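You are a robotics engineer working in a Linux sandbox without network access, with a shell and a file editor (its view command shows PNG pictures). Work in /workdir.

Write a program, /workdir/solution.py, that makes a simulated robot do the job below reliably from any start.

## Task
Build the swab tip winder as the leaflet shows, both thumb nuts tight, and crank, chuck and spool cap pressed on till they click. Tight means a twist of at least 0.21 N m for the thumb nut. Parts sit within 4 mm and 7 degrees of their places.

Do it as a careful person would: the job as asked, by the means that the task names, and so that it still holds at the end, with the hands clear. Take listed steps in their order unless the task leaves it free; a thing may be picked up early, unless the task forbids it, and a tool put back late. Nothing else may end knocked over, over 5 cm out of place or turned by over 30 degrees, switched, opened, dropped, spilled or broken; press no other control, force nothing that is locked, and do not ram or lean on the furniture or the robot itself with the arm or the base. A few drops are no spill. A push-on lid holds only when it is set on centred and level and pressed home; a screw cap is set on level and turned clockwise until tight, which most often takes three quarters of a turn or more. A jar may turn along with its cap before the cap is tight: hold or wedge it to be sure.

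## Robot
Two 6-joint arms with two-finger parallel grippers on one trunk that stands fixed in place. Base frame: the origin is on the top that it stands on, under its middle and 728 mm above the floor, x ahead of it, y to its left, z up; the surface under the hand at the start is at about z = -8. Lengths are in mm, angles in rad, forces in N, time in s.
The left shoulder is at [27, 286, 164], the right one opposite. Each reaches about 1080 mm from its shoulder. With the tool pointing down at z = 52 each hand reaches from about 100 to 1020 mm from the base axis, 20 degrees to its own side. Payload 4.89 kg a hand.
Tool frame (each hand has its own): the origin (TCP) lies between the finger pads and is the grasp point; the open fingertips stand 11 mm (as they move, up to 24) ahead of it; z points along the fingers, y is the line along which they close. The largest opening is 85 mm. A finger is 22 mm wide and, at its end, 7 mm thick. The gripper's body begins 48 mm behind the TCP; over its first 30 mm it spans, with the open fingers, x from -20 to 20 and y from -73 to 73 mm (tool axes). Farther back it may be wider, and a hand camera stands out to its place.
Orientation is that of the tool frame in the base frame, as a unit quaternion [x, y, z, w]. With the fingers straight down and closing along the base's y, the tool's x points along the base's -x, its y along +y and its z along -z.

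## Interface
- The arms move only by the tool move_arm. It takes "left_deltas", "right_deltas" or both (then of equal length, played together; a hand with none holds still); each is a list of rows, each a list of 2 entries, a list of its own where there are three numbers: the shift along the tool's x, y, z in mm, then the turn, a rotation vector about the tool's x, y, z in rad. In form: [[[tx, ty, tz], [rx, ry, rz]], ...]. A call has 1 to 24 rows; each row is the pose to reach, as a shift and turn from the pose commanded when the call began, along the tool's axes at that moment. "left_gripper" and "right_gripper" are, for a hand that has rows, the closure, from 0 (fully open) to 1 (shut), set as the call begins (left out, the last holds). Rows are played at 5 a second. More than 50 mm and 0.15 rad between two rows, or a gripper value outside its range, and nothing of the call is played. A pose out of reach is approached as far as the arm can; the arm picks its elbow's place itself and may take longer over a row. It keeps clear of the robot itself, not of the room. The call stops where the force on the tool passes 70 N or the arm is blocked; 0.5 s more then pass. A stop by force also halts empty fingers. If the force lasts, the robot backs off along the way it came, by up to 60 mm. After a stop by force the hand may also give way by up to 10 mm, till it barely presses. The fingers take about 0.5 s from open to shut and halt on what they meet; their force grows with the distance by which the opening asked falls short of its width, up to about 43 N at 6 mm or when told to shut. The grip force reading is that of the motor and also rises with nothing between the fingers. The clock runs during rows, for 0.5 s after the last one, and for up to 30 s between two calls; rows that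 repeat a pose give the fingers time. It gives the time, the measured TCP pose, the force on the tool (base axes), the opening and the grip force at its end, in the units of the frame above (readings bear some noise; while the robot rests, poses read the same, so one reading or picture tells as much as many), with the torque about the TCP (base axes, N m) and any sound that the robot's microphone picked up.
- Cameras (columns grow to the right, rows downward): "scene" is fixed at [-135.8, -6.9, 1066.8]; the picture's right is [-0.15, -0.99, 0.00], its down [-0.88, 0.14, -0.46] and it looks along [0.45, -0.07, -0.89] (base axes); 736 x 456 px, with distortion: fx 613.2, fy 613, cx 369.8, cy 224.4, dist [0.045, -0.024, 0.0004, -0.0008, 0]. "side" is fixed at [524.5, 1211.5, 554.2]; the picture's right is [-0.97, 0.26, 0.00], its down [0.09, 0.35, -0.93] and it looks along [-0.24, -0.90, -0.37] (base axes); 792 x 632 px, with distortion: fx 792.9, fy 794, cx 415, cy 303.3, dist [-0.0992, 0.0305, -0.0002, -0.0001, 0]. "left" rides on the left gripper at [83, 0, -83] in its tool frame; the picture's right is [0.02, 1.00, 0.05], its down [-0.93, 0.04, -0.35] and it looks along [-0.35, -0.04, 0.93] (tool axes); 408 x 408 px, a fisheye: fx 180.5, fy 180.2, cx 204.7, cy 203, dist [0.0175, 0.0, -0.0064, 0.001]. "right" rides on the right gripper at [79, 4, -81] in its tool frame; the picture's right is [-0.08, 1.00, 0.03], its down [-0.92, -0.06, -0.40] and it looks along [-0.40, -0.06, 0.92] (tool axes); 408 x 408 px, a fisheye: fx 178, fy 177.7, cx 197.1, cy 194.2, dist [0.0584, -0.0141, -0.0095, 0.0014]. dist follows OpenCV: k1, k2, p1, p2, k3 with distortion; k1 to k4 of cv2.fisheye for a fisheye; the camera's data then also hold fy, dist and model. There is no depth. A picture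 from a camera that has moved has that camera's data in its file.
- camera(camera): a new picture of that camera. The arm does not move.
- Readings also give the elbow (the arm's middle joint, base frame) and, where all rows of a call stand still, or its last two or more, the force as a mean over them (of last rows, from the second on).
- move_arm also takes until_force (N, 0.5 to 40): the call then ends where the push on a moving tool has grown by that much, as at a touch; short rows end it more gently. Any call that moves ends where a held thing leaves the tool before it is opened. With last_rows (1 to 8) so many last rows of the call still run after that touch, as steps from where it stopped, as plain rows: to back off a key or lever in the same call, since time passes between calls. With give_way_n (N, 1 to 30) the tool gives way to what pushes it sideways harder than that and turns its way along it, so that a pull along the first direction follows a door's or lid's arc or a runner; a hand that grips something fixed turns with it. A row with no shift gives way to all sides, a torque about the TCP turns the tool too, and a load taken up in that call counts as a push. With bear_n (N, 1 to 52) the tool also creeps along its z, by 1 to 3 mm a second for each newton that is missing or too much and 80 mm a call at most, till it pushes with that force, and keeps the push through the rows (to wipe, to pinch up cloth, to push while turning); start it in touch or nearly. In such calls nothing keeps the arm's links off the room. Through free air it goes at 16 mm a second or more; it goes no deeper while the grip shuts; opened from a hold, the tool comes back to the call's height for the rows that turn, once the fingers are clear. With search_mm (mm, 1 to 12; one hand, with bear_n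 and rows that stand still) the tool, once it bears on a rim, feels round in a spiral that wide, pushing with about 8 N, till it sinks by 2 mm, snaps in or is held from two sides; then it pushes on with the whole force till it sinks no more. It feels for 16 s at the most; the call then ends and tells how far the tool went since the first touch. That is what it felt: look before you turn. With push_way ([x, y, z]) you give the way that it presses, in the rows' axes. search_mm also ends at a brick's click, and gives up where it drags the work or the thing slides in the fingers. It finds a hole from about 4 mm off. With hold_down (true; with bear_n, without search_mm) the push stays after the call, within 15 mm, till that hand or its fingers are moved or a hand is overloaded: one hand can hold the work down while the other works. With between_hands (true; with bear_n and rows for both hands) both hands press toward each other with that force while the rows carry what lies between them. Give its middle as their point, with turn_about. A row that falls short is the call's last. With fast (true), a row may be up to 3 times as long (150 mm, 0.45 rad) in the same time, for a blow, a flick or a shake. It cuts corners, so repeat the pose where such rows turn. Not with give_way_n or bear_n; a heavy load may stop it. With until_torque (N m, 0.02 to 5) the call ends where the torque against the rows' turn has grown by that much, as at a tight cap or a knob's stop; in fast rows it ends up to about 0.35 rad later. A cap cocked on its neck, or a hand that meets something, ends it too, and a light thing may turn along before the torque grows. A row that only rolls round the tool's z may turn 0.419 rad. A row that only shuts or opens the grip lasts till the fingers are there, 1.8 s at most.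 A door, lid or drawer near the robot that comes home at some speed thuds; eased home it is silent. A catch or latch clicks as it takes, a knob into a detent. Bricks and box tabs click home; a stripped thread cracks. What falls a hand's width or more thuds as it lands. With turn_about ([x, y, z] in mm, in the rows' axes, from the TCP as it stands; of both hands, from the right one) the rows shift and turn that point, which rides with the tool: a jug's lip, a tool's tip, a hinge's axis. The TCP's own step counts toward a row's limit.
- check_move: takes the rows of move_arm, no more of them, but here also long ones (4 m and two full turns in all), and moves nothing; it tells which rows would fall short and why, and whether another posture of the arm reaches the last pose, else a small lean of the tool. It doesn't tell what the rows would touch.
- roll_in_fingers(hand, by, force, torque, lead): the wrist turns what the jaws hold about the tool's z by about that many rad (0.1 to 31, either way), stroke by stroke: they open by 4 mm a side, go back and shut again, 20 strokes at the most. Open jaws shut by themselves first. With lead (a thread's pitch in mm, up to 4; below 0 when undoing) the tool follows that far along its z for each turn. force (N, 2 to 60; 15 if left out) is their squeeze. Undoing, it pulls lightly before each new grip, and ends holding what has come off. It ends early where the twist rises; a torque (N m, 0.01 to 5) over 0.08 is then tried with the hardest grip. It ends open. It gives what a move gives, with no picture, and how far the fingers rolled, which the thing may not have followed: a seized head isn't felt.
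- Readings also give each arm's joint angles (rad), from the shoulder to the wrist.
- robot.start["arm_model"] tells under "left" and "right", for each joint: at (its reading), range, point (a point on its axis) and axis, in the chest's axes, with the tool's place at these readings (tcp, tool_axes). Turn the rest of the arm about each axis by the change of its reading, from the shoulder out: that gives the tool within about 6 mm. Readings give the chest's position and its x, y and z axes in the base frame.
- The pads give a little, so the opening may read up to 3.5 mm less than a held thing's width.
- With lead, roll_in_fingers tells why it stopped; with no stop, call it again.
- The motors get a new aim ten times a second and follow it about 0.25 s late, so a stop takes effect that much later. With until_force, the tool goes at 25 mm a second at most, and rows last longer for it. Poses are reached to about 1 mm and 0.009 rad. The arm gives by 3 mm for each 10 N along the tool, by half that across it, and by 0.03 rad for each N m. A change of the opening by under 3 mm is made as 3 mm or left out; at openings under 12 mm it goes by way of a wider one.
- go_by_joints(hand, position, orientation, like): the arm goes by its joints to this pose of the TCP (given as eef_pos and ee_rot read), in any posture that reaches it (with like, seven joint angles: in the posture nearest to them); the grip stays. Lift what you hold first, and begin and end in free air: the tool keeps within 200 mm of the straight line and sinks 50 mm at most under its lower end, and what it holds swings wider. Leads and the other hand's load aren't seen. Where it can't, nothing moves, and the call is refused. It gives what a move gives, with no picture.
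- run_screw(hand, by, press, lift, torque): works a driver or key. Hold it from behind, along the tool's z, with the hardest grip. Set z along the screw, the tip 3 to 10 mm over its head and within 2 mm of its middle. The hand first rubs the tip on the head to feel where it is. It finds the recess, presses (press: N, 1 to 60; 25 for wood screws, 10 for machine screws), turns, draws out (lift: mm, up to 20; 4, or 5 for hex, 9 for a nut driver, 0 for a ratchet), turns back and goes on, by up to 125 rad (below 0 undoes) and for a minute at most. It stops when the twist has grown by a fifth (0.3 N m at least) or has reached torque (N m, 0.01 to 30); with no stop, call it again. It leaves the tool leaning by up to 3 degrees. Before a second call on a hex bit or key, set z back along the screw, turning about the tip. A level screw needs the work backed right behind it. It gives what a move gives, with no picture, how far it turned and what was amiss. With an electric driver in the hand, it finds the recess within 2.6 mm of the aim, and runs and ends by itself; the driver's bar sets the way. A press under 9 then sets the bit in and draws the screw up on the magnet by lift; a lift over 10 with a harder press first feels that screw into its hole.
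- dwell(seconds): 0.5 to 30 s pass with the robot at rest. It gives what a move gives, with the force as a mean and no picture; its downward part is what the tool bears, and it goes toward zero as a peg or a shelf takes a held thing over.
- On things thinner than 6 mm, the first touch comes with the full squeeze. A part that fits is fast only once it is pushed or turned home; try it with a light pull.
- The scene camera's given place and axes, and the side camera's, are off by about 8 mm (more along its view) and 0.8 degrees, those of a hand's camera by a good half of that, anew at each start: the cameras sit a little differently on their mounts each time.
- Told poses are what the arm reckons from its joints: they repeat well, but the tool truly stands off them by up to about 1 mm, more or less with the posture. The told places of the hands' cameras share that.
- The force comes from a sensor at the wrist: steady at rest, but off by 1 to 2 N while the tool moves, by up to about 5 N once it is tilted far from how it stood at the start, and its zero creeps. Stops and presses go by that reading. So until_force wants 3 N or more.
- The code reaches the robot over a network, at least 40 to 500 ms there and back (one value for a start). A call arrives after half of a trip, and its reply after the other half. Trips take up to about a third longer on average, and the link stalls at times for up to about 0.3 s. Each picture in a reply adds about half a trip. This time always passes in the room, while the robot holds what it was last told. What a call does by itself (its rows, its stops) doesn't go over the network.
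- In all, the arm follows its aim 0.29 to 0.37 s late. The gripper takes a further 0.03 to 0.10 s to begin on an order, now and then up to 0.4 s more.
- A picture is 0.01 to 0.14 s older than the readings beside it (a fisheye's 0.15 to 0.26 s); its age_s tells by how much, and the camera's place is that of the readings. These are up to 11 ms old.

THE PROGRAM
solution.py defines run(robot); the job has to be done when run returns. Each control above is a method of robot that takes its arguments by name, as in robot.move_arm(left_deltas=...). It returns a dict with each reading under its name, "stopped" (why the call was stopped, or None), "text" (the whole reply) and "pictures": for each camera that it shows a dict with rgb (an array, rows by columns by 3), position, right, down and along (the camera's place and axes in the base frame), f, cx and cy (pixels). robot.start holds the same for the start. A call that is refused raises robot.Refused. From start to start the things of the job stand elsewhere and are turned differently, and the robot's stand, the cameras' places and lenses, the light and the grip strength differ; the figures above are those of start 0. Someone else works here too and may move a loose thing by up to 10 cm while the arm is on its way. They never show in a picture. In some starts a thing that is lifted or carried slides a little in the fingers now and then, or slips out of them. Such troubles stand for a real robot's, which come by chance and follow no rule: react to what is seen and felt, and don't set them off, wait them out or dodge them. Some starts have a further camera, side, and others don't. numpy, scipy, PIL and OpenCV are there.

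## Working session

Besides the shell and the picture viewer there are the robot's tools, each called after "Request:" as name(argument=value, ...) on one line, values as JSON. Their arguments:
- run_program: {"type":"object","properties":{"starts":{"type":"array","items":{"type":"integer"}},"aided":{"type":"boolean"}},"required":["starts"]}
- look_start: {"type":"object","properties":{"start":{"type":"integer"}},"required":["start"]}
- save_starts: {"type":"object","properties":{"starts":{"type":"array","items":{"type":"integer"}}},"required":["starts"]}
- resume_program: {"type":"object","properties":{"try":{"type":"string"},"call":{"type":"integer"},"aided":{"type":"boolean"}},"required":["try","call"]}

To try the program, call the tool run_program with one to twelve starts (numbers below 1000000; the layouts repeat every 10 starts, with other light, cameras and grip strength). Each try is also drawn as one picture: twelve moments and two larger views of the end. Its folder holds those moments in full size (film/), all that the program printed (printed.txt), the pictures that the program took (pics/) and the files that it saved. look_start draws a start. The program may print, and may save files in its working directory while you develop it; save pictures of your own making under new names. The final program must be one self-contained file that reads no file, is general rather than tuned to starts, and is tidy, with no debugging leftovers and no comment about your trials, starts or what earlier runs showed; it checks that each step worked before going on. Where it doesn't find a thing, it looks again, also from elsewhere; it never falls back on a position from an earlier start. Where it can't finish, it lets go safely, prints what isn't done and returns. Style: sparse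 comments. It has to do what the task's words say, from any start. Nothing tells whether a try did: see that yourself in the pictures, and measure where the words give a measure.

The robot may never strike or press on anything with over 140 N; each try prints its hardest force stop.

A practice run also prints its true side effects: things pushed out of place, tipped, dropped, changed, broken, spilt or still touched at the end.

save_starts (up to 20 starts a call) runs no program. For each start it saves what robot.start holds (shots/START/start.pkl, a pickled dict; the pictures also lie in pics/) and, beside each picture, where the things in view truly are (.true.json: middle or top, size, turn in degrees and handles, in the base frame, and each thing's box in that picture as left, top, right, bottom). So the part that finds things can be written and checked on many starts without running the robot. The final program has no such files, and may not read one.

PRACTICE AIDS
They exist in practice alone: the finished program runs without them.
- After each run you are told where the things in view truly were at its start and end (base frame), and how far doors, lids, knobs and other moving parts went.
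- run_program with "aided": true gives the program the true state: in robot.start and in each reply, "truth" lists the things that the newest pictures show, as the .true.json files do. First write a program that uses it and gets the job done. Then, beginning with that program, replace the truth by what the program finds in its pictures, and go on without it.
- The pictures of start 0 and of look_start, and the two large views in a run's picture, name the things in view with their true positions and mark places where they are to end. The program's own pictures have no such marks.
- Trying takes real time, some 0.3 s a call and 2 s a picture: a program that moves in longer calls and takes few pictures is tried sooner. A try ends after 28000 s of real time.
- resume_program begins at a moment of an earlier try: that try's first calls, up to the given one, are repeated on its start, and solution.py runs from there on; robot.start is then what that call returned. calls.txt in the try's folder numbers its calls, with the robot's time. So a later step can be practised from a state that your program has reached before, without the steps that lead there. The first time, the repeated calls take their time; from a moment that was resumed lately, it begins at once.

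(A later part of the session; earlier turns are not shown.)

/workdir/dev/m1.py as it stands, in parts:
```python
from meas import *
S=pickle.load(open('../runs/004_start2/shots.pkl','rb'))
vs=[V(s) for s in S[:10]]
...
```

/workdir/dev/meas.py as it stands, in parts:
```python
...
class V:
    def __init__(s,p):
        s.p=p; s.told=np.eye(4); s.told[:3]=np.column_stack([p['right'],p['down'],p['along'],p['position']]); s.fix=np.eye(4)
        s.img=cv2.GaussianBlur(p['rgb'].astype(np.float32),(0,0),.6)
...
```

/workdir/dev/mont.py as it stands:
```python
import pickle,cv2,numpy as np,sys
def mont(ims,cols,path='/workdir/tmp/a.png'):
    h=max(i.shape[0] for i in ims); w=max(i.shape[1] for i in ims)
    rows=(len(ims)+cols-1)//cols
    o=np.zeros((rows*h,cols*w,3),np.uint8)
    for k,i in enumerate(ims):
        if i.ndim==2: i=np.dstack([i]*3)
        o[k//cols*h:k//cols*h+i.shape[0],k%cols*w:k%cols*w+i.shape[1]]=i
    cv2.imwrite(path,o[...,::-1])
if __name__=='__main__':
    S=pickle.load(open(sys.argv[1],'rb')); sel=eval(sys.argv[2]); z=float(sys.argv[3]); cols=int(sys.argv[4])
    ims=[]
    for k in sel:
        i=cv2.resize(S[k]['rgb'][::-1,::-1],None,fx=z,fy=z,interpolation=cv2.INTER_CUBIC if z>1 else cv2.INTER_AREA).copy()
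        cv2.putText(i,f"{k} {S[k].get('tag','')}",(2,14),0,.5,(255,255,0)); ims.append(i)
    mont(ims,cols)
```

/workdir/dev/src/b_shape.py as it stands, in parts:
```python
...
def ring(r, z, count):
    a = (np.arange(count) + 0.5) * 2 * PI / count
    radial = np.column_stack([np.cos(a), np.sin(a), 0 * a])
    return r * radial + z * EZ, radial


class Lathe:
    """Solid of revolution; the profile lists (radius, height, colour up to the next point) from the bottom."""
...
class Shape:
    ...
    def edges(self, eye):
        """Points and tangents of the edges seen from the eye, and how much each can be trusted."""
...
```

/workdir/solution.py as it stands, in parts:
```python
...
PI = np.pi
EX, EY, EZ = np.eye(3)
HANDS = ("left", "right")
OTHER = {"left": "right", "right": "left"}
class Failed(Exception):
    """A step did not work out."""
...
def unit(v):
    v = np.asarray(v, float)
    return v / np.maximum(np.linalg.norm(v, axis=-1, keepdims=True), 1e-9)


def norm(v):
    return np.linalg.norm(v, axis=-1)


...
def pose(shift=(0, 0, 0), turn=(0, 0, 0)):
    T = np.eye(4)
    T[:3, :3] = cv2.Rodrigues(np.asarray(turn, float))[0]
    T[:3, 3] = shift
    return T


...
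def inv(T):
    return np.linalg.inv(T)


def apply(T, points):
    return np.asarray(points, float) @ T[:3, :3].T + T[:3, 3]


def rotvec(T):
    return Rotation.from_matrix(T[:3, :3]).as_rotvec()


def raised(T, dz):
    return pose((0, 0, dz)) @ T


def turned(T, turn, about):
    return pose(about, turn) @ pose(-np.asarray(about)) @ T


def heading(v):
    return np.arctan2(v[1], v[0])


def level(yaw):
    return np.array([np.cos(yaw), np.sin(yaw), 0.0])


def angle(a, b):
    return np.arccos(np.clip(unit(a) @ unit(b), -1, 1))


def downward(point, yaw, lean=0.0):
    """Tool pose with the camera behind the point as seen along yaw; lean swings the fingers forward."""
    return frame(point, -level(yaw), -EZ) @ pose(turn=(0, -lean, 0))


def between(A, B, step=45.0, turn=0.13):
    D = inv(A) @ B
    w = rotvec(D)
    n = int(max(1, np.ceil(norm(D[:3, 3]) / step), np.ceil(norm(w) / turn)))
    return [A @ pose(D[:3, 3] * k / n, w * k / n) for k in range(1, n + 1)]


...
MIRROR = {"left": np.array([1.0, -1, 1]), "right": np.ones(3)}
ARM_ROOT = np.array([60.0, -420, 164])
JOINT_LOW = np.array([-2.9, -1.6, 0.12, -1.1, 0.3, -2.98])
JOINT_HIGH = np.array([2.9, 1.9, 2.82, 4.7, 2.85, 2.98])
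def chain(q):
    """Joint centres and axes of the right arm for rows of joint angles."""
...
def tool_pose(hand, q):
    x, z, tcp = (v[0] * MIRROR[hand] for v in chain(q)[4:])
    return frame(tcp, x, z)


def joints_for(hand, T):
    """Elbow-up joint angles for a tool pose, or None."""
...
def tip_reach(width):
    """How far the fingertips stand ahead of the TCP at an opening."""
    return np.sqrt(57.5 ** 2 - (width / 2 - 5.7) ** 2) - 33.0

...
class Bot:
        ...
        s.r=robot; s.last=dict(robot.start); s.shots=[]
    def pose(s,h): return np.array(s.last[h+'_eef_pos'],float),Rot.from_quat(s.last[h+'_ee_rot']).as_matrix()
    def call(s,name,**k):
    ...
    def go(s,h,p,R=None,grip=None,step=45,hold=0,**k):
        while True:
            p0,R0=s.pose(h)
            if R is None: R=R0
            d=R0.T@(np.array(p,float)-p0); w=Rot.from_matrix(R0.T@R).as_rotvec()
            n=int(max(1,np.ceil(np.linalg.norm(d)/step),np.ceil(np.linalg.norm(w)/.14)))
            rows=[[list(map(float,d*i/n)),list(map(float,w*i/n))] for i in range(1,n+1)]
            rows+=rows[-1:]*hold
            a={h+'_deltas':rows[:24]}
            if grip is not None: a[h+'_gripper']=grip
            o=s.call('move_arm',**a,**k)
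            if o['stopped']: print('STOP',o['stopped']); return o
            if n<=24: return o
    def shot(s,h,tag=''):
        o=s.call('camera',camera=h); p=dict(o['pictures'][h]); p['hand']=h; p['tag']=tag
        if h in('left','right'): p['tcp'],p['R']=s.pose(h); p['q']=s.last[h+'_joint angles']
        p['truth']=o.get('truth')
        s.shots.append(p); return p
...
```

View /workdir/tmp/a.png

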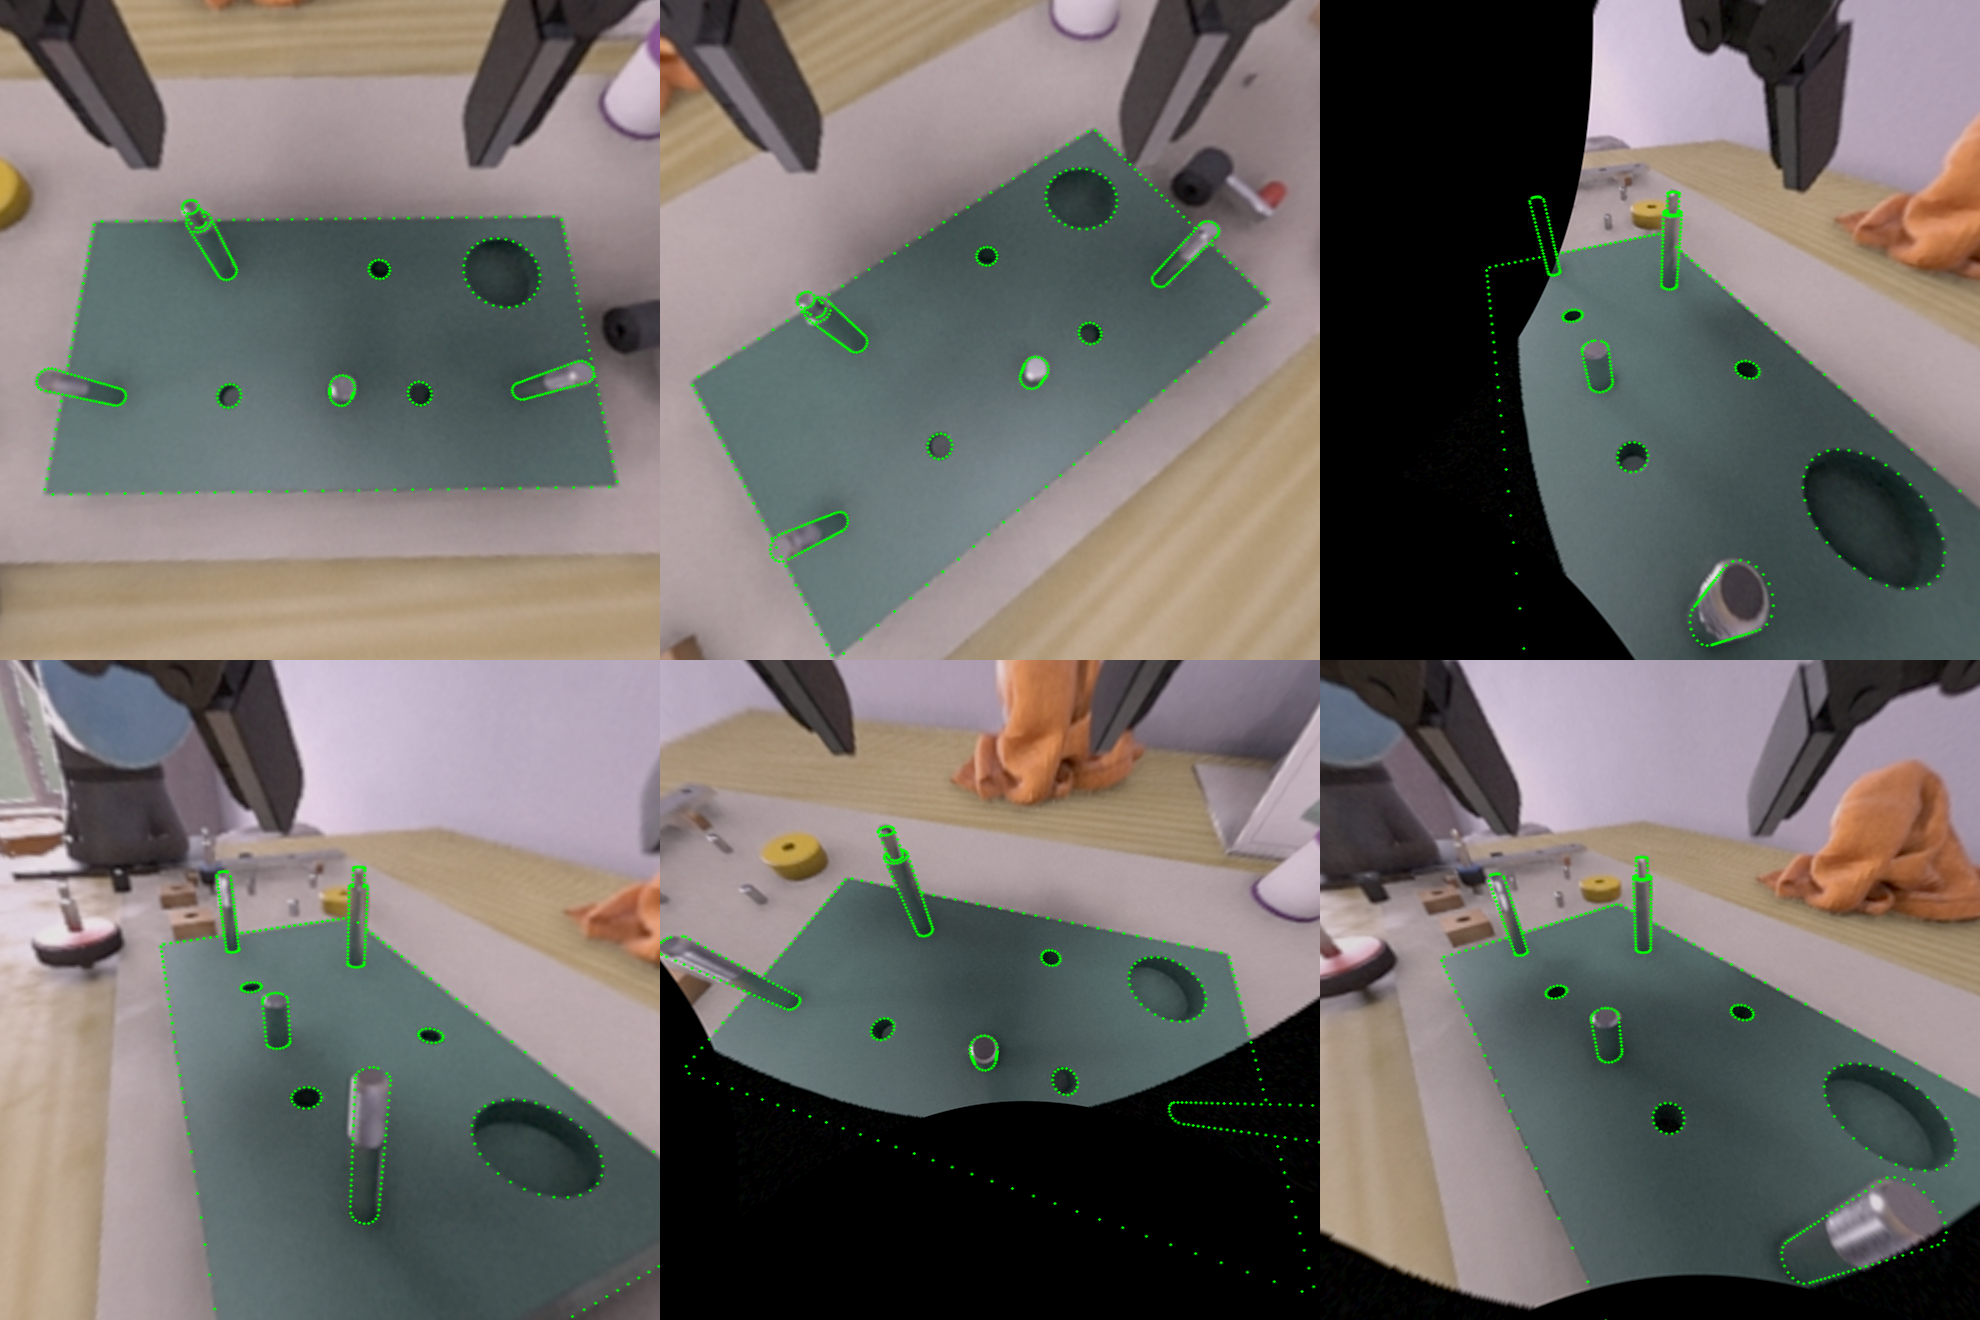

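```bash
cd /workdir/dev; cat > src/c_kit.py <<'E'

# ---------------------------------------------------------------- the kit
# Drawing sizes; the kit's scale is measured. The plate's frame lies in the middle of its top face.

def pin(r, height, at):
    return Lathe([(0, 0, "steel"), (r, 0, "steel"), (r, height - 1, "steel"), (r - 1, height, "steel"), (0, height)], at)


PLATE = Shape(Box((-120, -65, -22), (120, 65, 0), "green",
                  [(-45, -25, 5.3), (40, -25, 5.3), (25, 36, 5.3), (85, 34, 18.6)]), pitch=2)
POSTS = Shape(pin(4, 46, (-95, -25)), pin(4, 46, (85, -25)), pin(5, 21, (5, -25)), pin(5, 54, (-50, 36)), pitch=2)
BOARD_LOW, BOARD_HIGH = np.array([-385.0, -95, -34]), np.array([395.0, 185, -22])
E
cat > src/d_view.py <<'E'

# ---------------------------------------------------------------- pictures

def hand_blocks(width):
    """Corners of the convex blocks that make up the gripper, in the tool frame."""
    tip, y = tip_reach(width), width / 2
    outlines = [(11.0, [(y, tip), (y + 7.5, tip), (y + 14, tip - 38), (y, tip - 38)]),
                (14.0, [(y + 1, tip - 37), (y + 16, tip - 37), (y + 32, tip - 49), (y + 30, tip - 57), (y + 3, tip - 51)]),
                (20.0, [(y + 1, tip - 43), (y + 30, tip - 54), (min(74, y + 54), -74), (66, -95), (8, -85)])]
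    blocks = [[(sx * x, sy * a, b) for a, b in outline for sx in (-1, 1)] for x, outline in outlines for sy in (-1, 1)]
    palm = list(itertools.product((-20, 20), (-38, 38), [-66])) + list(itertools.product((-38, 38), (-42, 42), [-82, -140]))
    return [np.array(b, float) for b in blocks + [palm]]


def wire(corners, count):
    a, b = np.triu_indices(len(corners), 1)
    return np.linspace(corners[a], corners[b], count).reshape(-1, 3)


class Mount:
    """Where a hand camera is told to sit on the tool, and the measured correction to that."""

    def __init__(self, told):
        self.told, self.count, self.fix = told, 1, np.eye(4)

    def note(self, told):
        self.count += 1
        change = inv(self.told) @ told
        self.told = self.told @ pose(change[:3, 3] / self.count, rotvec(change) / self.count)


def camera_frame(picture):
    return frame(picture["position"], picture["right"], picture["along"])


class View:
    """One picture of a hand's fisheye camera."""

    def __init__(self, picture, hand, mount, width):
        self.hand, self.mount, self.rgb = hand, mount, np.ascontiguousarray(picture["rgb"], np.uint8)
        self.told = camera_frame(picture)
        self.tool = self.told @ inv(mount.told)
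        self.focal = np.array([picture["f"], picture.get("fy", picture["f"])])
        self.centre = np.array([picture["cx"], picture["cy"]])
        self.dist = picture["dist"]
        self.image = cv2.GaussianBlur(self.rgb.astype(np.float32), (0, 0), 0.7)
        rows, columns = self.rgb.shape[:2]
        self.free = np.zeros((rows, columns), np.float32)
        cv2.circle(self.free, tuple(int(c) for c in self.centre), min(rows, columns) // 2 - 8, 1, -1)
        self.free[[0, 1, 2, -3, -2, -1]] = self.free[:, [0, 1, 2, -3, -2, -1]] = 0
        for block in hand_blocks(width):
            self.cover(apply(self.tool, wire(block, 5)))

    @property
    def frame(self):
        return self.told @ self.mount.fix

    @property
    def eye(self):
        return self.frame[:3, 3]

    def project(self, points, nudge=np.eye(4)):
        P = apply(inv(self.frame @ nudge), points)
        r = np.hypot(P[..., 0], P[..., 1]) + 1e-9
        off = np.minimum(np.arctan2(r, P[..., 2]), 1.45)
        bent = off * np.polyval([*self.dist[3::-1], 1], off * off)
        return P[..., :2] * (bent / r)[..., None] * self.focal + self.centre

    def cover(self, points):
        """Marks the picture as hidden behind a convex body."""
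        outline = cv2.convexHull(self.project(points).round().astype(np.int32))
        cv2.fillConvexPoly(self.free, outline, 0)
        cv2.polylines(self.free, [outline], True, 0, 5)


def sample(image, pixels, how=cv2.INTER_LINEAR):
    flat = np.ascontiguousarray(pixels.reshape(-1, pixels.shape[-2], 2), np.float32)
    return cv2.remap(image, flat, None, how).reshape(pixels.shape[:-1] + image.shape[2:])


def match_edges(view, points, tangents, reach):
    """Looks across each projected edge point for the colour step; gives pixels, normals, offsets and weights."""
    pixels = view.project(points)
    along = unit(view.project(points + 0.3 * tangents) - pixels)
    across = np.column_stack([-along[:, 1], along[:, 0]])
    steps = np.arange(-reach - 1, reach + 1.01, 0.25)
    profile = sample(view.image, pixels[:, None] + steps[:, None] * across[:, None], cv2.INTER_CUBIC)
    slope, steps = norm(profile[:, 6:] - profile[:, :-6]), steps[4:-4]
    before, at, after = slope[:, :-2], slope[:, 1:-1], slope[:, 2:]
    score = (at > before) * (at >= after) * at * np.exp(-0.5 * (steps / reach) ** 2)
    best = np.arange(len(points)), score.argmax(1)
    bend = np.maximum(2 * at[best] - before[best] - after[best], 1e-3)
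    offset = steps[best[1]] + 0.125 * np.clip((after[best] - before[best]) / bend, -1, 1)
    free = sample(view.free, pixels) > 0.99
    return pixels, across, offset, np.clip((score[best] - 4) / 22, 0, 1) * free, free


def scaled(T, scale):
    return T @ np.diag([scale, scale, scale, 1])


def fit_edges(views, shape, T, scale, slack, reaches=(5, 3.5, 2.5, 2, 1.5), mount=None, axes=np.eye(3)):
    """Refines a pose by its edges; slack gives the leeway of shift, turn (both along axes) and relative size.

    With a mount, the camera's place on the tool is refined too. Returns pose, scale and the share of edges found.
    """
    slack = np.array([*slack] + ([5, 5, 5, 0.015, 0.015, 0.015] if mount else []))
    used = np.flatnonzero(slack)
    total, share = np.zeros(len(used)), 0.0

    def stepped(x):
        step = np.zeros(13)
        step[used] = x * slack[used]
        middle, size = apply(T, scale * shape.middle), scale * (1 + step[6])
        moved = pose(axes @ step[:3]) @ turned(T, axes @ step[3:6], middle) @ pose((scale - size) * shape.middle)
        return moved, size, pose(step[7:10], step[10:])

    for reach in reaches:
        rows, wanted = [], 1e-9
        trials = [stepped(1e-3 * e) for e in np.eye(len(used))]
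        for view in views:
            points, tangents, trust = shape.edges(apply(inv(scaled(T, scale)), view.eye))
            pixels, across, offset, weight, free = match_edges(view, apply(T, scale * points), tangents @ T[:3, :3].T, reach)
            slopes = [1e3 * np.sum((view.project(apply(M, s * points), nudge) - pixels) * across, 1) for M, s, nudge in trials]
            rows.append(np.column_stack([offset, weight * trust, *slopes]))
            wanted += trust @ free
        rows = np.concatenate(rows)
        offset, weight, J = rows[:, 0], rows[:, 1], rows[:, 2:]
        x = np.zeros(len(used))
        for width in np.geomspace(reach, max(reach / 3.5, 0.6), 6):
            w = weight / (1 + ((offset - J @ x) / width) ** 2) ** 2
            x = np.linalg.solve(J.T @ (J * w[:, None]) + np.eye(len(x)), J.T @ (w * offset) - total)
        total += x
        T, scale, nudge = stepped(x)
        if mount:
            mount.fix = mount.fix @ nudge
        share = weight @ np.exp(-0.5 * ((offset - J @ x) / 0.7) ** 2) / wanted
    return T, scale, share

E
cat > src/e_rig.py <<'E'

# ---------------------------------------------------------------- keeping clear

def beads(a, b, radius, count):
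    centres = np.moveaxis(np.linspace(a, b, count), 0, -2)
    return np.concatenate([centres, np.full(centres.shape[:-1] + (1,), radius)], -1)


def arm_balls(hand, Q, width=85.0):
    """Balls (x, y, z, radius) round the upper arm, forearm, wrist and hand, with the robot's own margins."""
    side, elbow, wrist, out, x, z, tcp = chain(Q)
    y, tip = np.cross(z, x), tcp + (tip_reach(width) - 6) * z
    knuckle, finger = (min(57, 40 + width / 4)) * y, (width / 2 + 5) * y
    groups = [[beads(ARM_ROOT + 70 * side, ARM_ROOT + 146 * side, 79, 3),
               beads(ARM_ROOT + 138 * side, elbow + 138 * side, 56, 10),
               beads(elbow + 27 * side, elbow + 147 * side, 85, 3)],
              [beads(elbow + 7 * side, wrist + 7 * side, 48, 9)],
              [beads(wrist - 11 * side, wrist + 127 * side, 53, 4),
               beads(wrist + 134 * side, wrist + 134 * side + 111 * out, 47, 4)],
              [beads(tcp - 262 * z, tcp - 110 * z, 46, 6),
               beads(tcp - 100 * z + 60 * x, tcp - 94 * z + 87 * x, 18, 2),
               beads(tcp - 100 * z - 27 * x, tcp - 81 * z - 25 * x, 33, 2),
               beads(tcp - 52 * z - knuckle, tcp - 52 * z + knuckle, 25, 5),
               beads(tip - finger, tip + finger, 10, 2)]]
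    return [np.concatenate(g, 1) * np.append(MIRROR[hand], 1) for g in groups]


TRUNK = np.concatenate([beads((60, y, 23), (60, y, 23), 102, 1) for y in (-420, 420)]
                       + [beads((60, y, 64), (60, y, 195), 74, 5) for y in (-420, 420)]
                       + [beads((0, 0, 0), (0, 0, 35), 54, 2), beads((48, 0, 85), (-110, 0, 85), 20, 8),
                          beads((-20, 0, 100), (-160, 0, 750), 29, 26), beads((-110, -40, 860), (-110, 40, 860), 90, 2)])


def ball_gap(moving, fixed):
    gaps = cdist(moving[..., :3].reshape(-1, 3), fixed[:, :3]) - fixed[:, 3]
    return (gaps.min(1).reshape(moving.shape[:2]) - moving[..., 3]).min(1)


@lru_cache(maxsize=None)
def hand_points(width):
    """Points all over the fingers, the camera and the box opposite to it, in the tool frame."""
    blocks = hand_blocks(width)
    boxes = [np.array(list(itertools.product(*sides)), float)
             for sides in (((64, 104), (-22, 22), (-112, -74)), ((-58, -30), (-24, 24), (-120, -76)))]
    points = np.concatenate([wire(b, 9 if k < 2 else 4) for k, b in enumerate(blocks + boxes)])
    return np.unique(points.round(), axis=0)


class Relief:
    """Height map of whatever stands on the table."""
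    LOW, CELL, SIZE = np.array([-250.0, -800]), 2.0, (520, 800)

    def __init__(self, heights):
        self.heights, self.grown = heights, {}

    @classmethod
    def cells(cls, points):
        index = np.clip(((points[..., :2] - cls.LOW) / cls.CELL).round().astype(int), 0, np.subtract(cls.SIZE, 1))
        return index[..., 0], index[..., 1]

    @classmethod
    def grid(cls, z=0.0):
        x, y = np.indices(cls.SIZE) * cls.CELL + cls.LOW[:, None, None]
        return np.stack([x, y, z + 0 * x], -1)

    def plus(self, clouds):
        heights = np.full(self.SIZE, -99, np.float32)
        for points in clouds:
            np.maximum.at(heights, self.cells(points), points[:, 2].astype(np.float32))
        return Relief(np.maximum(self.heights, cv2.morphologyEx(heights, cv2.MORPH_CLOSE, np.ones((3, 3)))))

    def at(self, points, margin=0):
        if margin not in self.grown:
            size = 2 * int(margin / self.CELL) + 1
            self.grown[margin] = cv2.dilate(self.heights, cv2.getStructuringElement(cv2.MORPH_ELLIPSE, (size, size)))
        return self.grown[margin][self.cells(np.asarray(points))]

    def gap(self, points, margin=0):
        return (points[..., 2] - self.at(points, margin)).min(-1)


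# ---------------------------------------------------------------- the robot

class Rig:
    """Readings, pictures and collision-free moves."""

    def __init__(self, robot):
        self.robot, self.now = robot, dict(robot.start)
        self.mounts = {h: Mount(inv(self.tool(h)) @ camera_frame(robot.start["pictures"][h])) for h in HANDS}
        self.bench = None
        self.random = np.random.default_rng(0)

    def tool(self, hand):
        return pose(self.now[hand + "_eef_pos"], Rotation.from_quat(self.now[hand + "_ee_rot"]).as_rotvec())

    def joints(self, hand):
        return np.delete(self.now[hand + "_joint angles"], 2)

    def width(self, hand):
        return float(np.clip(self.now[hand + "_grip_width"], 0, 85))

    def force(self, hand):
        return np.array(self.now[hand + "_force"])

    def call(self, name, **arguments):
        try:
            reply = getattr(self.robot, name)(**arguments)
        except self.robot.Refused as refusal:
            raise Failed(f"{name} was refused: {refusal}") from refusal
        self.now.update(reply)
        return reply

    def look(self, hand):
        picture = self.call("camera", camera=hand)["pictures"][hand]
        self.mounts[hand].note(inv(self.tool(hand)) @ camera_frame(picture))
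        view = View(picture, hand, self.mounts[hand], self.width(hand))
        balls = [TRUNK, self.balls(OTHER[hand]), arm_balls(hand, self.joints(hand))[0][0]]
        for *centre, radius in np.concatenate(balls):
            sight = centre - view.eye
            if angle(sight, view.frame[:3, 2]) < 1.15 + np.arctan2(radius, norm(sight)):
                size = np.tan(np.arcsin(min(0.9, 0.88 * radius / norm(sight)))) * norm(sight)
                view.cover(apply(frame(centre, (0.3, 0.5, 0.8), sight), ring(size, 0, 16)[0]))
        return view

    def balls(self, hand, q=None):
        return np.concatenate(arm_balls(hand, self.joints(hand) if q is None else q), 1)[0]

    @staticmethod
    def rows(start, poses):
        return [[D[:3, 3].tolist(), rotvec(D).tolist()] for D in inv(start) @ np.array(poses)]

    def play(self, hand, poses, width=None, **options):
        start = self.tool(hand)
        if width is not None:
            options[hand + "_gripper"] = float(np.clip(1 - width / 85, 0, 1))
        for k in range(0, len(poses), 22):
            reply = self.call("move_arm", **{hand + "_deltas": self.rows(start, poses[k:k + 22])}, **options)
            start = poses[k:k + 22][-1]
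            if reply["stopped"] or "out of reach" in reply["text"]:
                break
        return reply

    def line(self, hand, goal, step=45.0, hold=1, **options):
        return self.play(hand, between(self.tool(hand), goal, step) + [goal] * hold, **options)

    def settle(self, hand, goal, within=0.2):
        for _ in range(4):
            off = inv(self.tool(hand)) @ goal
            if norm(off[:3, 3]) < within and norm(rotvec(off)) < 0.02 * within:
                break
            self.line(hand, goal)

    def grip(self, hand, width):
        return self.play(hand, [self.tool(hand)] * 2, width=width)

    def room_gap(self, balls):
        """Distance from the walls, the shelves and the leaflet's corner behind the board."""
        if self.bench is None:
            return np.full(balls.shape[:-1], np.inf)
        x, y, z = np.moveaxis(apply(inv(self.bench), balls[..., :3]), -1, 0)
        leaflet = np.maximum(0.9 * (205 - y) + 0.42 * z, np.maximum(130 - x, z - 250))
        clutter = np.maximum(225 - y, z - 110)
        shelves = np.maximum(200 - y, 640 - z)
        return np.minimum.reduce([605 - x, 420 - y, leaflet, clutter, shelves, 700 - balls[..., 1], balls[..., 0] + 330]) \
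            - 0.85 * balls[..., 3]

    def arm_gap(self, hand, Q, other=None, width=85.0):
        """Least clearance of the arm from the robot and the room, for rows of joint angles."""
        upper, fore, wrist, tool = arm_balls(hand, Q, width)
        whole = np.concatenate([upper, fore, wrist, tool], 1)
        own, outer = np.concatenate([upper, fore[:, :-1]], 1)[:, :, None], tool[:, None, 1:]
        gaps = [self.room_gap(whole).min(1), ball_gap(whole[:, 6:], TRUNK),
                (norm(own[..., :3] - outer[..., :3]) - own[..., 3] - outer[..., 3]).min((1, 2)),
                (wrist[..., 2] - 130).min(1)]
        if other is not None:
            gaps.append(ball_gap(whole, other))
        return np.min(gaps, 0)

    def route(self, hand, start, goal, cargo, relief, tries=0):
        """Tool poses along a clear way between two sets of joint angles, or None."""
        other, width = self.balls(OTHER[hand]), self.width(hand)
        needed = min(8.0, self.arm_gap(hand, [start, goal], other, width).min() - 1)

        def leg(a, b):
            Q = np.linspace(a, b, 2 + int(np.abs(b - a).max() / 0.025))
            if self.arm_gap(hand, Q[::2], other, width).min() < needed:
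                return None
            poses = [tool_pose(hand, q) for q in Q]
            return poses if relief.gap(np.concatenate([apply(T, cargo) for T in poses]), 16) > 10 else None

        direct = leg(start, goal)
        if direct:
            return thin(direct)
        for k in range(tries):
            via = (start + goal) / 2 + self.random.normal(size=6) * (0.15 + 0.7 * k / tries) * [1, 0.7, 1, 0, 0, 0.5]
            via[3] += (via - (start + goal) / 2)[1:3].sum()
            via = np.clip(via, JOINT_LOW + 0.1, JOINT_HIGH - 0.1)
            first = leg(start, via)
            second = first and leg(via, goal)
            if second:
                return thin(first) + first[-1:] + thin(second)
        return None

    def travel(self, hand, goal, relief, load=(), width=None):
        """Goes up, across and down to the goal, with the hand and its load clear of everything."""
        start = self.tool(hand)
        widths = {round(self.width(hand)), round(self.width(hand) if width is None else width)}
        cargo = np.concatenate([hand_points(w)[::2] for w in widths] + [np.reshape(load, (-1, 3))])
        for extra, tries in ((0, 0), (25, 0), (50, 0), (90, 0), (140, 0), (40, 80), (120, 200), (0, 200)):
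            ends = []
            for T in (start, goal):
                points = apply(T, cargo)
                ends.append(raised(T, max(0, 14 - relief.gap(points, 16), 30 + extra - points[:, 2].min())))
            joints = [joints_for(hand, T) for T in ends]
            if any(q is None for q in joints):
                continue
            across = self.route(hand, *joints, cargo, relief, tries)
            if not across:
                continue
            up = between(start, ends[0]) + ends[:1] if ends[0][2, 3] > start[2, 3] else []
            down = ends[1:] + between(ends[1], goal) if ends[1][2, 3] > goal[2, 3] else []
            reply = self.play(hand, up + across + down + [goal], width=width)
            if reply["stopped"] or norm(self.tool(hand)[:3, 3] - goal[:3, 3]) > 6:
                raise Failed(f"the {hand} hand did not get through")
            return
        raise Failed(f"no clear way for the {hand} hand")


def thin(poses):
    """Keeps as few poses of a dense path as the rows of a move allow."""
    kept = poses[:1]
    for T, following in zip(poses[1:], poses[2:]):
        D = inv(kept[-1]) @ following
        if norm(D[:3, 3]) > 46 or np.trace(D) < 2 + 2 * np.cos(0.135):
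            kept.append(T)
    return kept[1:] + poses[-1:]

E
cat > src/f_bench.py <<'E'

# ---------------------------------------------------------------- the bench

PARKS = [np.array([q0, q1, q2, q1 + q2, PI / 2, 0.0]) for q0, q1, q2 in
         ((0.15, -0.35, 1.75), (-0.15, -0.45, 1.7), (-0.5, -0.4, 1.7), (0.1, -0.45, 1.1), (0.7, -0.2, 0.6), (1.3, -0.08, 0.4),
          (1.9, -0.05, 0.35), (-0.6, -0.2, 0.45), (2.4, -0.05, 0.35), (-1.2, -0.25, 0.4))]


class Bench:
    """What is known of the plate, the board and the parts."""

    def __init__(self, rig):
        self.rig, self.scale = rig, 1.0
        self.plates = {}
        self.ground = Relief(np.full(Relief.SIZE, 85, np.float32))

    def spot_plate(self, view):
        """Finds the green plate in one picture; gives pose, scale and the share of its edges found."""
        grid = Relief.grid(22.0)
        pixels = view.project(grid)
        r, g, b = np.moveaxis(np.log(sample(view.image, pixels) + 8), -1, 0)
        seen = sample(view.free, pixels) > 0.5
        green = g - 0.8 * r - 0.2 * b
        mask = ndimage.binary_opening(seen & (green > np.median(green[seen]) + 0.27), iterations=3)
        best = None, 1.0, 0.0
        for outline in cv2.findContours(mask.astype(np.uint8), cv2.RETR_EXTERNAL, cv2.CHAIN_APPROX_NONE)[0]:
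            centre, size, turn = cv2.minAreaRect(grid[outline[:, 0, 1], outline[:, 0, 0], :2].astype(np.float32))
            if 180 < max(size) < 290 and 90 < min(size) < 175:
                for flip in (0, PI):
                    T = pose((*centre, 22), (0, 0, np.radians(turn) + (size[1] > size[0]) * PI / 2 + flip))
                    found = fit_edges([view], PLATE, T, max(size) / 243, (9, 9, 0, 0, 0, 0.1, 0.06))
                    best = max(best, found, key=lambda f: f[2])
        return best

    def find_plate(self):
        rig = self.rig
        for hand in HANDS:
            rig.line(hand, raised(rig.tool(hand), max(0, 340 - rig.tool(hand)[2, 3])), hold=0)
            rig.line(hand, downward(MIRROR[hand] * (340, -270, 340), 0))
        for hand, x, y in (("left", 320, 60), ("right", 320, -60), ("left", 380, 130), ("right", 380, -130), ("left", 250, 0)):
            home = rig.tool(hand)
            rig.line(hand, downward((x, y, 220), 0), hold=2)
            T, self.scale, share = self.spot_plate(rig.look(hand))
            if share > 0.5:
                rig.bench = T
                return
            rig.line(hand, home)
        raise Failed("the winder's base was not found")

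    def make_way(self, hand, poses, width=85.0):
        """Parks the other arm so that this one can take all the poses."""
        rig, other = self.rig, OTHER[hand]
        Q = [joints_for(hand, T) for T in poses]
        if rig.arm_gap(hand, Q, rig.balls(other), width).min() >= min(20, rig.arm_gap(hand, Q, None, width).min()):
            return
        parks = [q for q in PARKS if rig.arm_gap(other, q, rig.balls(hand))[0] > 0]
        best = max(parks, key=lambda q: min(20, rig.arm_gap(hand, Q, rig.balls(other, q), width).min()))
        rig.travel(other, tool_pose(other, best), self.ground)

    def aim(self, hand, target, distance, yaw, elevation, lean):
        """Tool pose that has the camera look along yaw at the target."""
        eye = target + distance * (np.sin(elevation) * EZ - np.cos(elevation) * level(yaw))
        return downward(eye, yaw, lean) @ pose(-self.rig.mounts[hand].told[:3, 3])

    def calibrate(self, hand):
        """Measures the plate and the hand camera's true place together, from all round the plate."""
        rig, views = self.rig, []
        middle = rig.bench[:3, 3]
        outward = heading(middle - ARM_ROOT * MIRROR[hand])
        for turn, distance, elevation, lean in ((-2.3, 200, 1.45, 0), (-1.5, 215, 1.75, -0.3), (-0.9, 165, 1.05, 0.55),
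                                                (0, 150, 1.3, 0.55), (0, 190, 1.5, 0), (0.9, 165, 1.05, 0.55),
                                                (1.5, 190, 1.45, 0), (2.3, 200, 1.2, 0.25)):
            T = self.aim(hand, middle, distance, outward - turn * MIRROR[hand][1], elevation, lean)
            T = raised(T, max(0, 15 - self.ground.gap(apply(T, hand_points(85)))))
            q = joints_for(hand, T)
            if q is not None and rig.arm_gap(hand, q)[0] > 8:
                self.make_way(hand, [T])
                rig.travel(hand, T, self.ground)
                views.append(rig.look(hand))
        T, scale, _ = fit_edges(views, PLATE, rig.bench, self.scale, (9, 9, 12, 0, 0, 0.1, 0.06), (12, 9, 6), rig.mounts[hand])
        T, scale, share = fit_edges(views, PLATE, T, scale, (9, 9, 12, 0.01, 0.01, 0.1, 0.06), (4, 3, 2, 1.5, 1.5), rig.mounts[hand])
        if share < 0.5:
            raise Failed(f"the {hand} camera could not be calibrated on the base")
        self.plates[hand], self.scale, rig.bench = T, scale, T
        return views, share

E
cat > dbg.py <<'E'

import pickle, time
_SHOTS = []
_call = Rig.call
VERBOSE = [False]
def _logged(self, name, **a):
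    o = _call(self, name, **a)
    self.ncall = getattr(self, 'ncall', 0) + 1
    extra = [l for l in o['text'].split('\n') if not l.startswith(('time_s', 'left_', 'right_', 'chest', 'left joints', 'right joints', 'every row', 'pictures'))]
    if extra or o['stopped']: print(f"   #{self.ncall} t={self.now['time_s']} {name}", {k: v for k, v in a.items() if 'deltas' not in k}, extra)
    if name == 'camera':
        h = a['camera']; p = dict(o['pictures'][h])
        p.update(hand=h, truth=o.get('truth'), tag=f"#{self.ncall} " + getattr(self, 'tag', ''), now={k: v for k, v in self.now.items() if k.startswith(('left_', 'right_'))}, bench=self.bench)
        if h in HANDS: p.update(told=self.mounts[h].told, fix=self.mounts[h].fix)
        _SHOTS.append(p)
    return o
Rig.call = _logged
def dump(**extra):
    pickle.dump(_SHOTS, open('shots.pkl', 'wb')); pickle.dump(extra, open('extra.pkl', 'wb'))
np.set_printoptions(precision=2, suppress=True, linewidth=160)
E
cat > e5.py <<'E'
def run(robot):
    rig=Rig(robot); b=Bench(rig)
    try:
        b.find_plate(); print(rig.bench[:3,3],b.scale)
        for h in HANDS:
            rig.tag='cal'; t=time.process_time()
            v,share=b.calibrate(h); T=b.plates[h]
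            print(h,len(v),round(share,2),T[:3,3],np.degrees(rotvec(T)),round(b.scale,4),rig.mounts[h].fix[:3,3],np.degrees(rotvec(rig.mounts[h].fix)),time.process_time()-t,rig.now['time_s'])
            print('   per view',[ (fit_edges([w],PLATE,T,b.scale,(3,3,3,0,0,0,0),(2,1.5))[0]-T)[:3,3].round(1).tolist() for w in v])
        rig.tag='survey'
        for h,spots in (('right',[(200,0),(400,-100),(330,-260),(330,-420),(150,-170),(140,190),(220,320)]),('left',[(330,420),(330,260),(400,100),(150,170),(140,-190),(220,-320)])):
            for x,y in spots:
                C=[]
                for yaw in np.arange(-PI,PI,.3):
                    T=b.aim(h,np.array([x,y,0.]),235,yaw,PI/2,-.2); q=joints_for(h,T)
                    if q is not None and rig.arm_gap(h,q)[0]>12 and max(rig.arm_gap(h,q,rig.balls(OTHER[h],p))[0] for p in PARKS[:7])>12: C.append((np.abs(q-rig.joints(h)).max(),T))
                if not C: print('no view',h,x,y); continue
                T=min(C,key=lambda c:c[0])[1]
                try:
                    b.make_way(h,[T]); rig.travel(h,T,b.ground); rig.look(h)
                except Failed as e: print(e,x,y)
            rig.travel(h,tool_pose(h,PARKS[0]),b.ground)
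        things={}
        for s in _SHOTS:
            for t in s['truth']:
                if max(t.get('size',[999]))<215: things[(t['name'],tuple(np.round(np.array(t['centre'])/10)))]=t
        for t in sorted(things.values(),key=lambda t:t['centre'][1]):
            c=np.array(t['centre']); rig.tag=t['name']; best=[]
            for h in HANDS:
                C=[]
                for yaw in np.arange(-PI,PI,.4):
                  for d,el,lean in ((150,.75,.8),(135,1.05,.7),(150,1.2,.4),(190,1.2,0)):
                    T=b.aim(h,c,d,yaw,el,lean); T=raised(T,max(0,15-b.ground.gap(apply(T,hand_points(85))))); q=joints_for(h,T)
                    if q is not None and rig.arm_gap(h,q)[0]>12 and max(rig.arm_gap(h,q,rig.balls(OTHER[h],p))[0] for p in PARKS[:7])>12: C.append((q[5],h,T)); break
                if len(C)>len(best): best=sorted(C,key=lambda c:c[0])
            if not best: print('no view',t); continue
            C=[best[int(k*(len(best)-1))] for k in (.1,.5,.9)]; h=C[0][1]
            try:
                b.make_way(h,[c[2] for c in C])
                for _,h,T in C: rig.travel(h,T,b.ground); rig.look(h)
            except Failed as e: print(e,t)
    finally:
        dump(plates=b.plates,scale=b.scale,fix={h:rig.mounts[h].fix for h in HANDS})
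E
cat src/[a-f]_*.py dbg.py e5.py > ../solution.py
```

```text
(no output)
```

Request:
run_program(starts=[7], aided=true)

```text
start 7: the program crashed; ended at 31 s after 19 calls; force stops 0; side effects: none; picture: runs/007_start7/film.png
truly, at the start (base frame, mm): large red wheel middle [130.0, 141.0, 35.0], turned 102.0 degrees; yellow idler wheel middle [264.0, 160.0, 10.0], turned 11.0 degrees; small blue wheel middle [110.0, 216.0, 35.0], turned 47.0 degrees; spacer sleeve middle [272.0, 223.0, 13.0], turned 4.0 degrees; spacer sleeve middle [155.0, 220.0, 13.0], turned -66.0 degrees; bridge bar middle [183.0, 307.0, 17.0], turned -162.0 degrees; cotton spool middle [252.0, -428.0, 19.0], turned -162.0 degrees; guide post middle [323.0, -314.0, 38.0], turned -117.0 degrees; wetting cup middle [125.0, -276.0, 8.0], turned -113.0 degrees; thumb nut middle [221.0, -355.0, 9.0], turned 163.0 degrees; thumb nut middle [426.0, -248.0, 9.0], turned -137.0 degrees; hand crank middle [387.0, -315.0, 12.0], turned 148.0 degrees; brass chuck middle [247.0, -247.0, 11.0], turned -170.0 degrees; orange spool cap middle [97.0, -188.0, -2.0], turned 153.0 degrees; small orange t-shirt middle [538.0, 63.0, 23.0], its own corners (two of the hem, then the upper outer ends) [[462.0, 41.0, -8.0], [530.0, 65.0, -8.0], [605.0, -24.0, -8.0], [469.0, 126.0, -8.0]], the middle of its top edge [625.0, 57.0, -4.0], 21% lying open; cream assembly board middle [249.0, -28.0, 4.0], turned -78.0 degrees
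truly, at the end (base frame, mm): large red wheel middle [130.0, 141.0, 35.0], turned 102.0 degrees; yellow idler wheel middle [264.0, 160.0, 10.0], turned 11.0 degrees; small blue wheel middle [110.0, 216.0, 35.0], turned 47.0 degrees; spacer sleeve middle [272.0, 223.0, 13.0], turned 4.0 degrees; spacer sleeve middle [155.0, 220.0, 13.0], turned -66.0 degrees; bridge bar middle [183.0, 307.0, 17.0], turned -162.0 degrees; cotton spool middle [252.0, -428.0, 19.0], turned -162.0 degrees; guide post middle [323.0, -314.0, 38.0], turned -117.0 degrees; wetting cup middle [125.0, -276.0, 8.0], turned -113.0 degrees; thumb nut middle [221.0, -355.0, 9.0], turned 163.0 degrees; thumb nut middle [426.0, -248.0, 9.0], turned -137.0 degrees; hand crank middle [387.0, -315.0, 12.0], turned 148.0 degrees; brass chuck middle [247.0, -247.0, 11.0], turned -170.0 degrees; orange spool cap middle [97.0, -188.0, -2.0], turned 153.0 degrees; tip winder leaflet middle [599.0, -334.0, 124.0], turned -75.0 degrees; winder base middle [205.0, -32.0, 39.0], turned -78.0 degrees
   #1 t=1.0 move_arm {} ['head pan, tilt: [0.019, 1.187]']
   #2 t=3.4 move_arm {} ['head pan, tilt: [0.019, 1.187]']
   #3 t=4.5 move_arm {} ['head pan, tilt: [0.019, 1.187]']
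   #4 t=6.5 move_arm {} ['head pan, tilt: [0.019, 1.187]']
   #5 t=8.9 move_arm {} ['head pan, tilt: [0.019, 1.187]']
   #6 t=8.9 camera {'camera': 'left'} ['taken']
   #7 t=11.4 move_arm {} ['head pan, tilt: [0.019, 1.187]']
   #8 t=13.8 move_arm {} ['head pan, tilt: [0.019, 1.187]']
   #9 t=13.8 camera {'camera': 'right'} ['taken']
   #10 t=16.3 move_arm {} ['head pan, tilt: [0.019, 1.187]']
   #11 t=18.5 move_arm {} ['head pan, tilt: [0.019, 1.187]']
   #12 t=18.5 camera {'camera': 'left'} ['taken']
   #13 t=20.8 move_arm {} ['head pan, tilt: [0.019, 1.187]']
   #14 t=22.9 move_arm {} ['head pan, tilt: [0.019, 1.187]']
   #15 t=22.9 camera {'camera': 'right'} ['taken']
   #16 t=25.2 move_arm {} ['head pan, tilt: [0.019, 1.187]']
   #17 t=27.8 move_arm {} ['head pan, tilt: [0.019, 1.187]']
   #18 t=27.8 camera {'camera': 'left'} ['taken']
   #19 t=30.5 move_arm {} ['head pan, tilt: [0.019, 1.187]']
Traceback (most recent call last):
  File "solution.py", line 759, in run
    b.find_plate(); print(rig.bench[:3,3],b.scale)
    ~~~~~~~~~~~~^^
  File "solution.py", line 697, in find_plate
    raise Failed("the winder's base was not found")
<run_path>.Failed: the winder's base was not found
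```

```bash
cd /workdir/dev; wc -l src/* ../solution.py; cat > off.py <<'E'
import glob,pickle,sys,time
for f in sorted(glob.glob('/workdir/dev/src/[a-z]_*.py')): exec(compile(open(f).read(),f,'exec'))
from mont import mont
np.set_printoptions(precision=2, suppress=True, linewidth=160)
class Fake:
    class Refused(Exception): pass
    def __init__(s,S): s.start=pickle.load(open('/workdir/shots/0/start.pkl','rb'))
    def camera(s,camera): return dict(s.cur['now'],pictures={camera:s.cur},text='',stopped=None)
def load(run,sel=None):
    d=glob.glob(f'/workdir/runs/{run:03d}_*')[0]
    S=pickle.load(open(d+'/shots.pkl','rb')); X=pickle.load(open(d+'/extra.pkl','rb'))
    fk=Fake(S); rig=Rig(fk); V=[]
    for h in HANDS:
        ss=[s for s in S if s['hand']==h]
        if ss: rig.mounts[h].told=ss[-1]['told']; rig.mounts[h].count=10**6; rig.mounts[h].fix=ss[-1]['fix']
    for k,s in enumerate(S):
        if s['hand'] not in HANDS or (sel and not sel(k,s)): continue
        fk.cur=s; v=rig.look(s['hand']); v.tag=s['tag']; v.truth=s['truth']; v.k=k; v.now=s['now']; V.append(v)
    rig.bench=S[-1]['bench']
    return rig,V,X
def crop(v,c,half,n=300,pts=None,gamma=.75,text=None):
    c=np.asarray(c,float); a=unit(c-v.eye); r=unit(np.cross(a,EZ)); d=np.cross(a,r)
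    u,w=np.meshgrid(np.linspace(-half,half,n),np.linspace(-half,half,n))
    i=sample(v.rgb,v.project(c+u[...,None]*r+w[...,None]*d),cv2.INTER_CUBIC)
    i=(255*(i/255)**gamma).astype(np.uint8)
    if pts is not None and len(pts):
        fr=sample(v.free,v.project(pts))>.99
        q=pts-v.eye; q=q/(q@a)[:,None]*norm(c-v.eye)
        for x,y,f in zip((q@r/half+1)/2*(n-1),(q@d/half+1)/2*(n-1),fr): cv2.circle(i,(int(x*16),int(y*16)),11,(0,255,0) if f else (255,0,255),-1,cv2.LINE_AA,4)
    if text: cv2.putText(i,text,(2,12),0,.42,(0,0,0),3); cv2.putText(i,text,(2,12),0,.42,(255,255,0))
    return i
def over(v,shape,T,s,n=300,text=None,half=None):
    M=scaled(T,s)
    return crop(v,apply(M,shape.middle),half or norm(shape.hull-shape.middle).max()+6,n,apply(M,shape.edges(apply(inv(M),v.eye))[0]),text=text)
def full(v,z=1.0,mask=True):
    i=v.rgb.copy()
    if mask: i[cv2.morphologyEx(v.free,cv2.MORPH_GRADIENT,np.ones((2,2)))>0]=(255,0,0)
    i=cv2.resize(i[::-1,::-1],None,fx=z,fy=z,interpolation=cv2.INTER_CUBIC if z>1 else cv2.INTER_AREA).copy(); cv2.putText(i,f'{v.k} {v.tag}',(2,12),0,.42,(255,255,0)); return i
E
cat > t5.py <<'E'
from off import *
rig,V,X=load(7)
b=Bench(rig); ims=[]
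for v in V[:3]:
    print(b.spot_plate(v))
    r,g,bl=np.moveaxis(np.log(v.image+8),-1,0); gr=g-.8*r-.2*bl
    ims+=[full(v),np.clip(128+300*(gr-np.median(gr[v.free>0])),0,255).astype(np.uint8)[::-1,::-1]]
mont(ims[::2]+ims[1::2],3)
E
python3 t5.py
```

```text
  147 src/a_geom.py
  114 src/b_shape.py
   12 src/c_kit.py
  139 src/d_view.py
  237 src/e_rig.py
   86 src/f_bench.py
  798 ../solution.py
 1533 total
(None, 1.0, 0.0)
(None, 1.0, 0.0)
(None, 1.0, 0.0)
```

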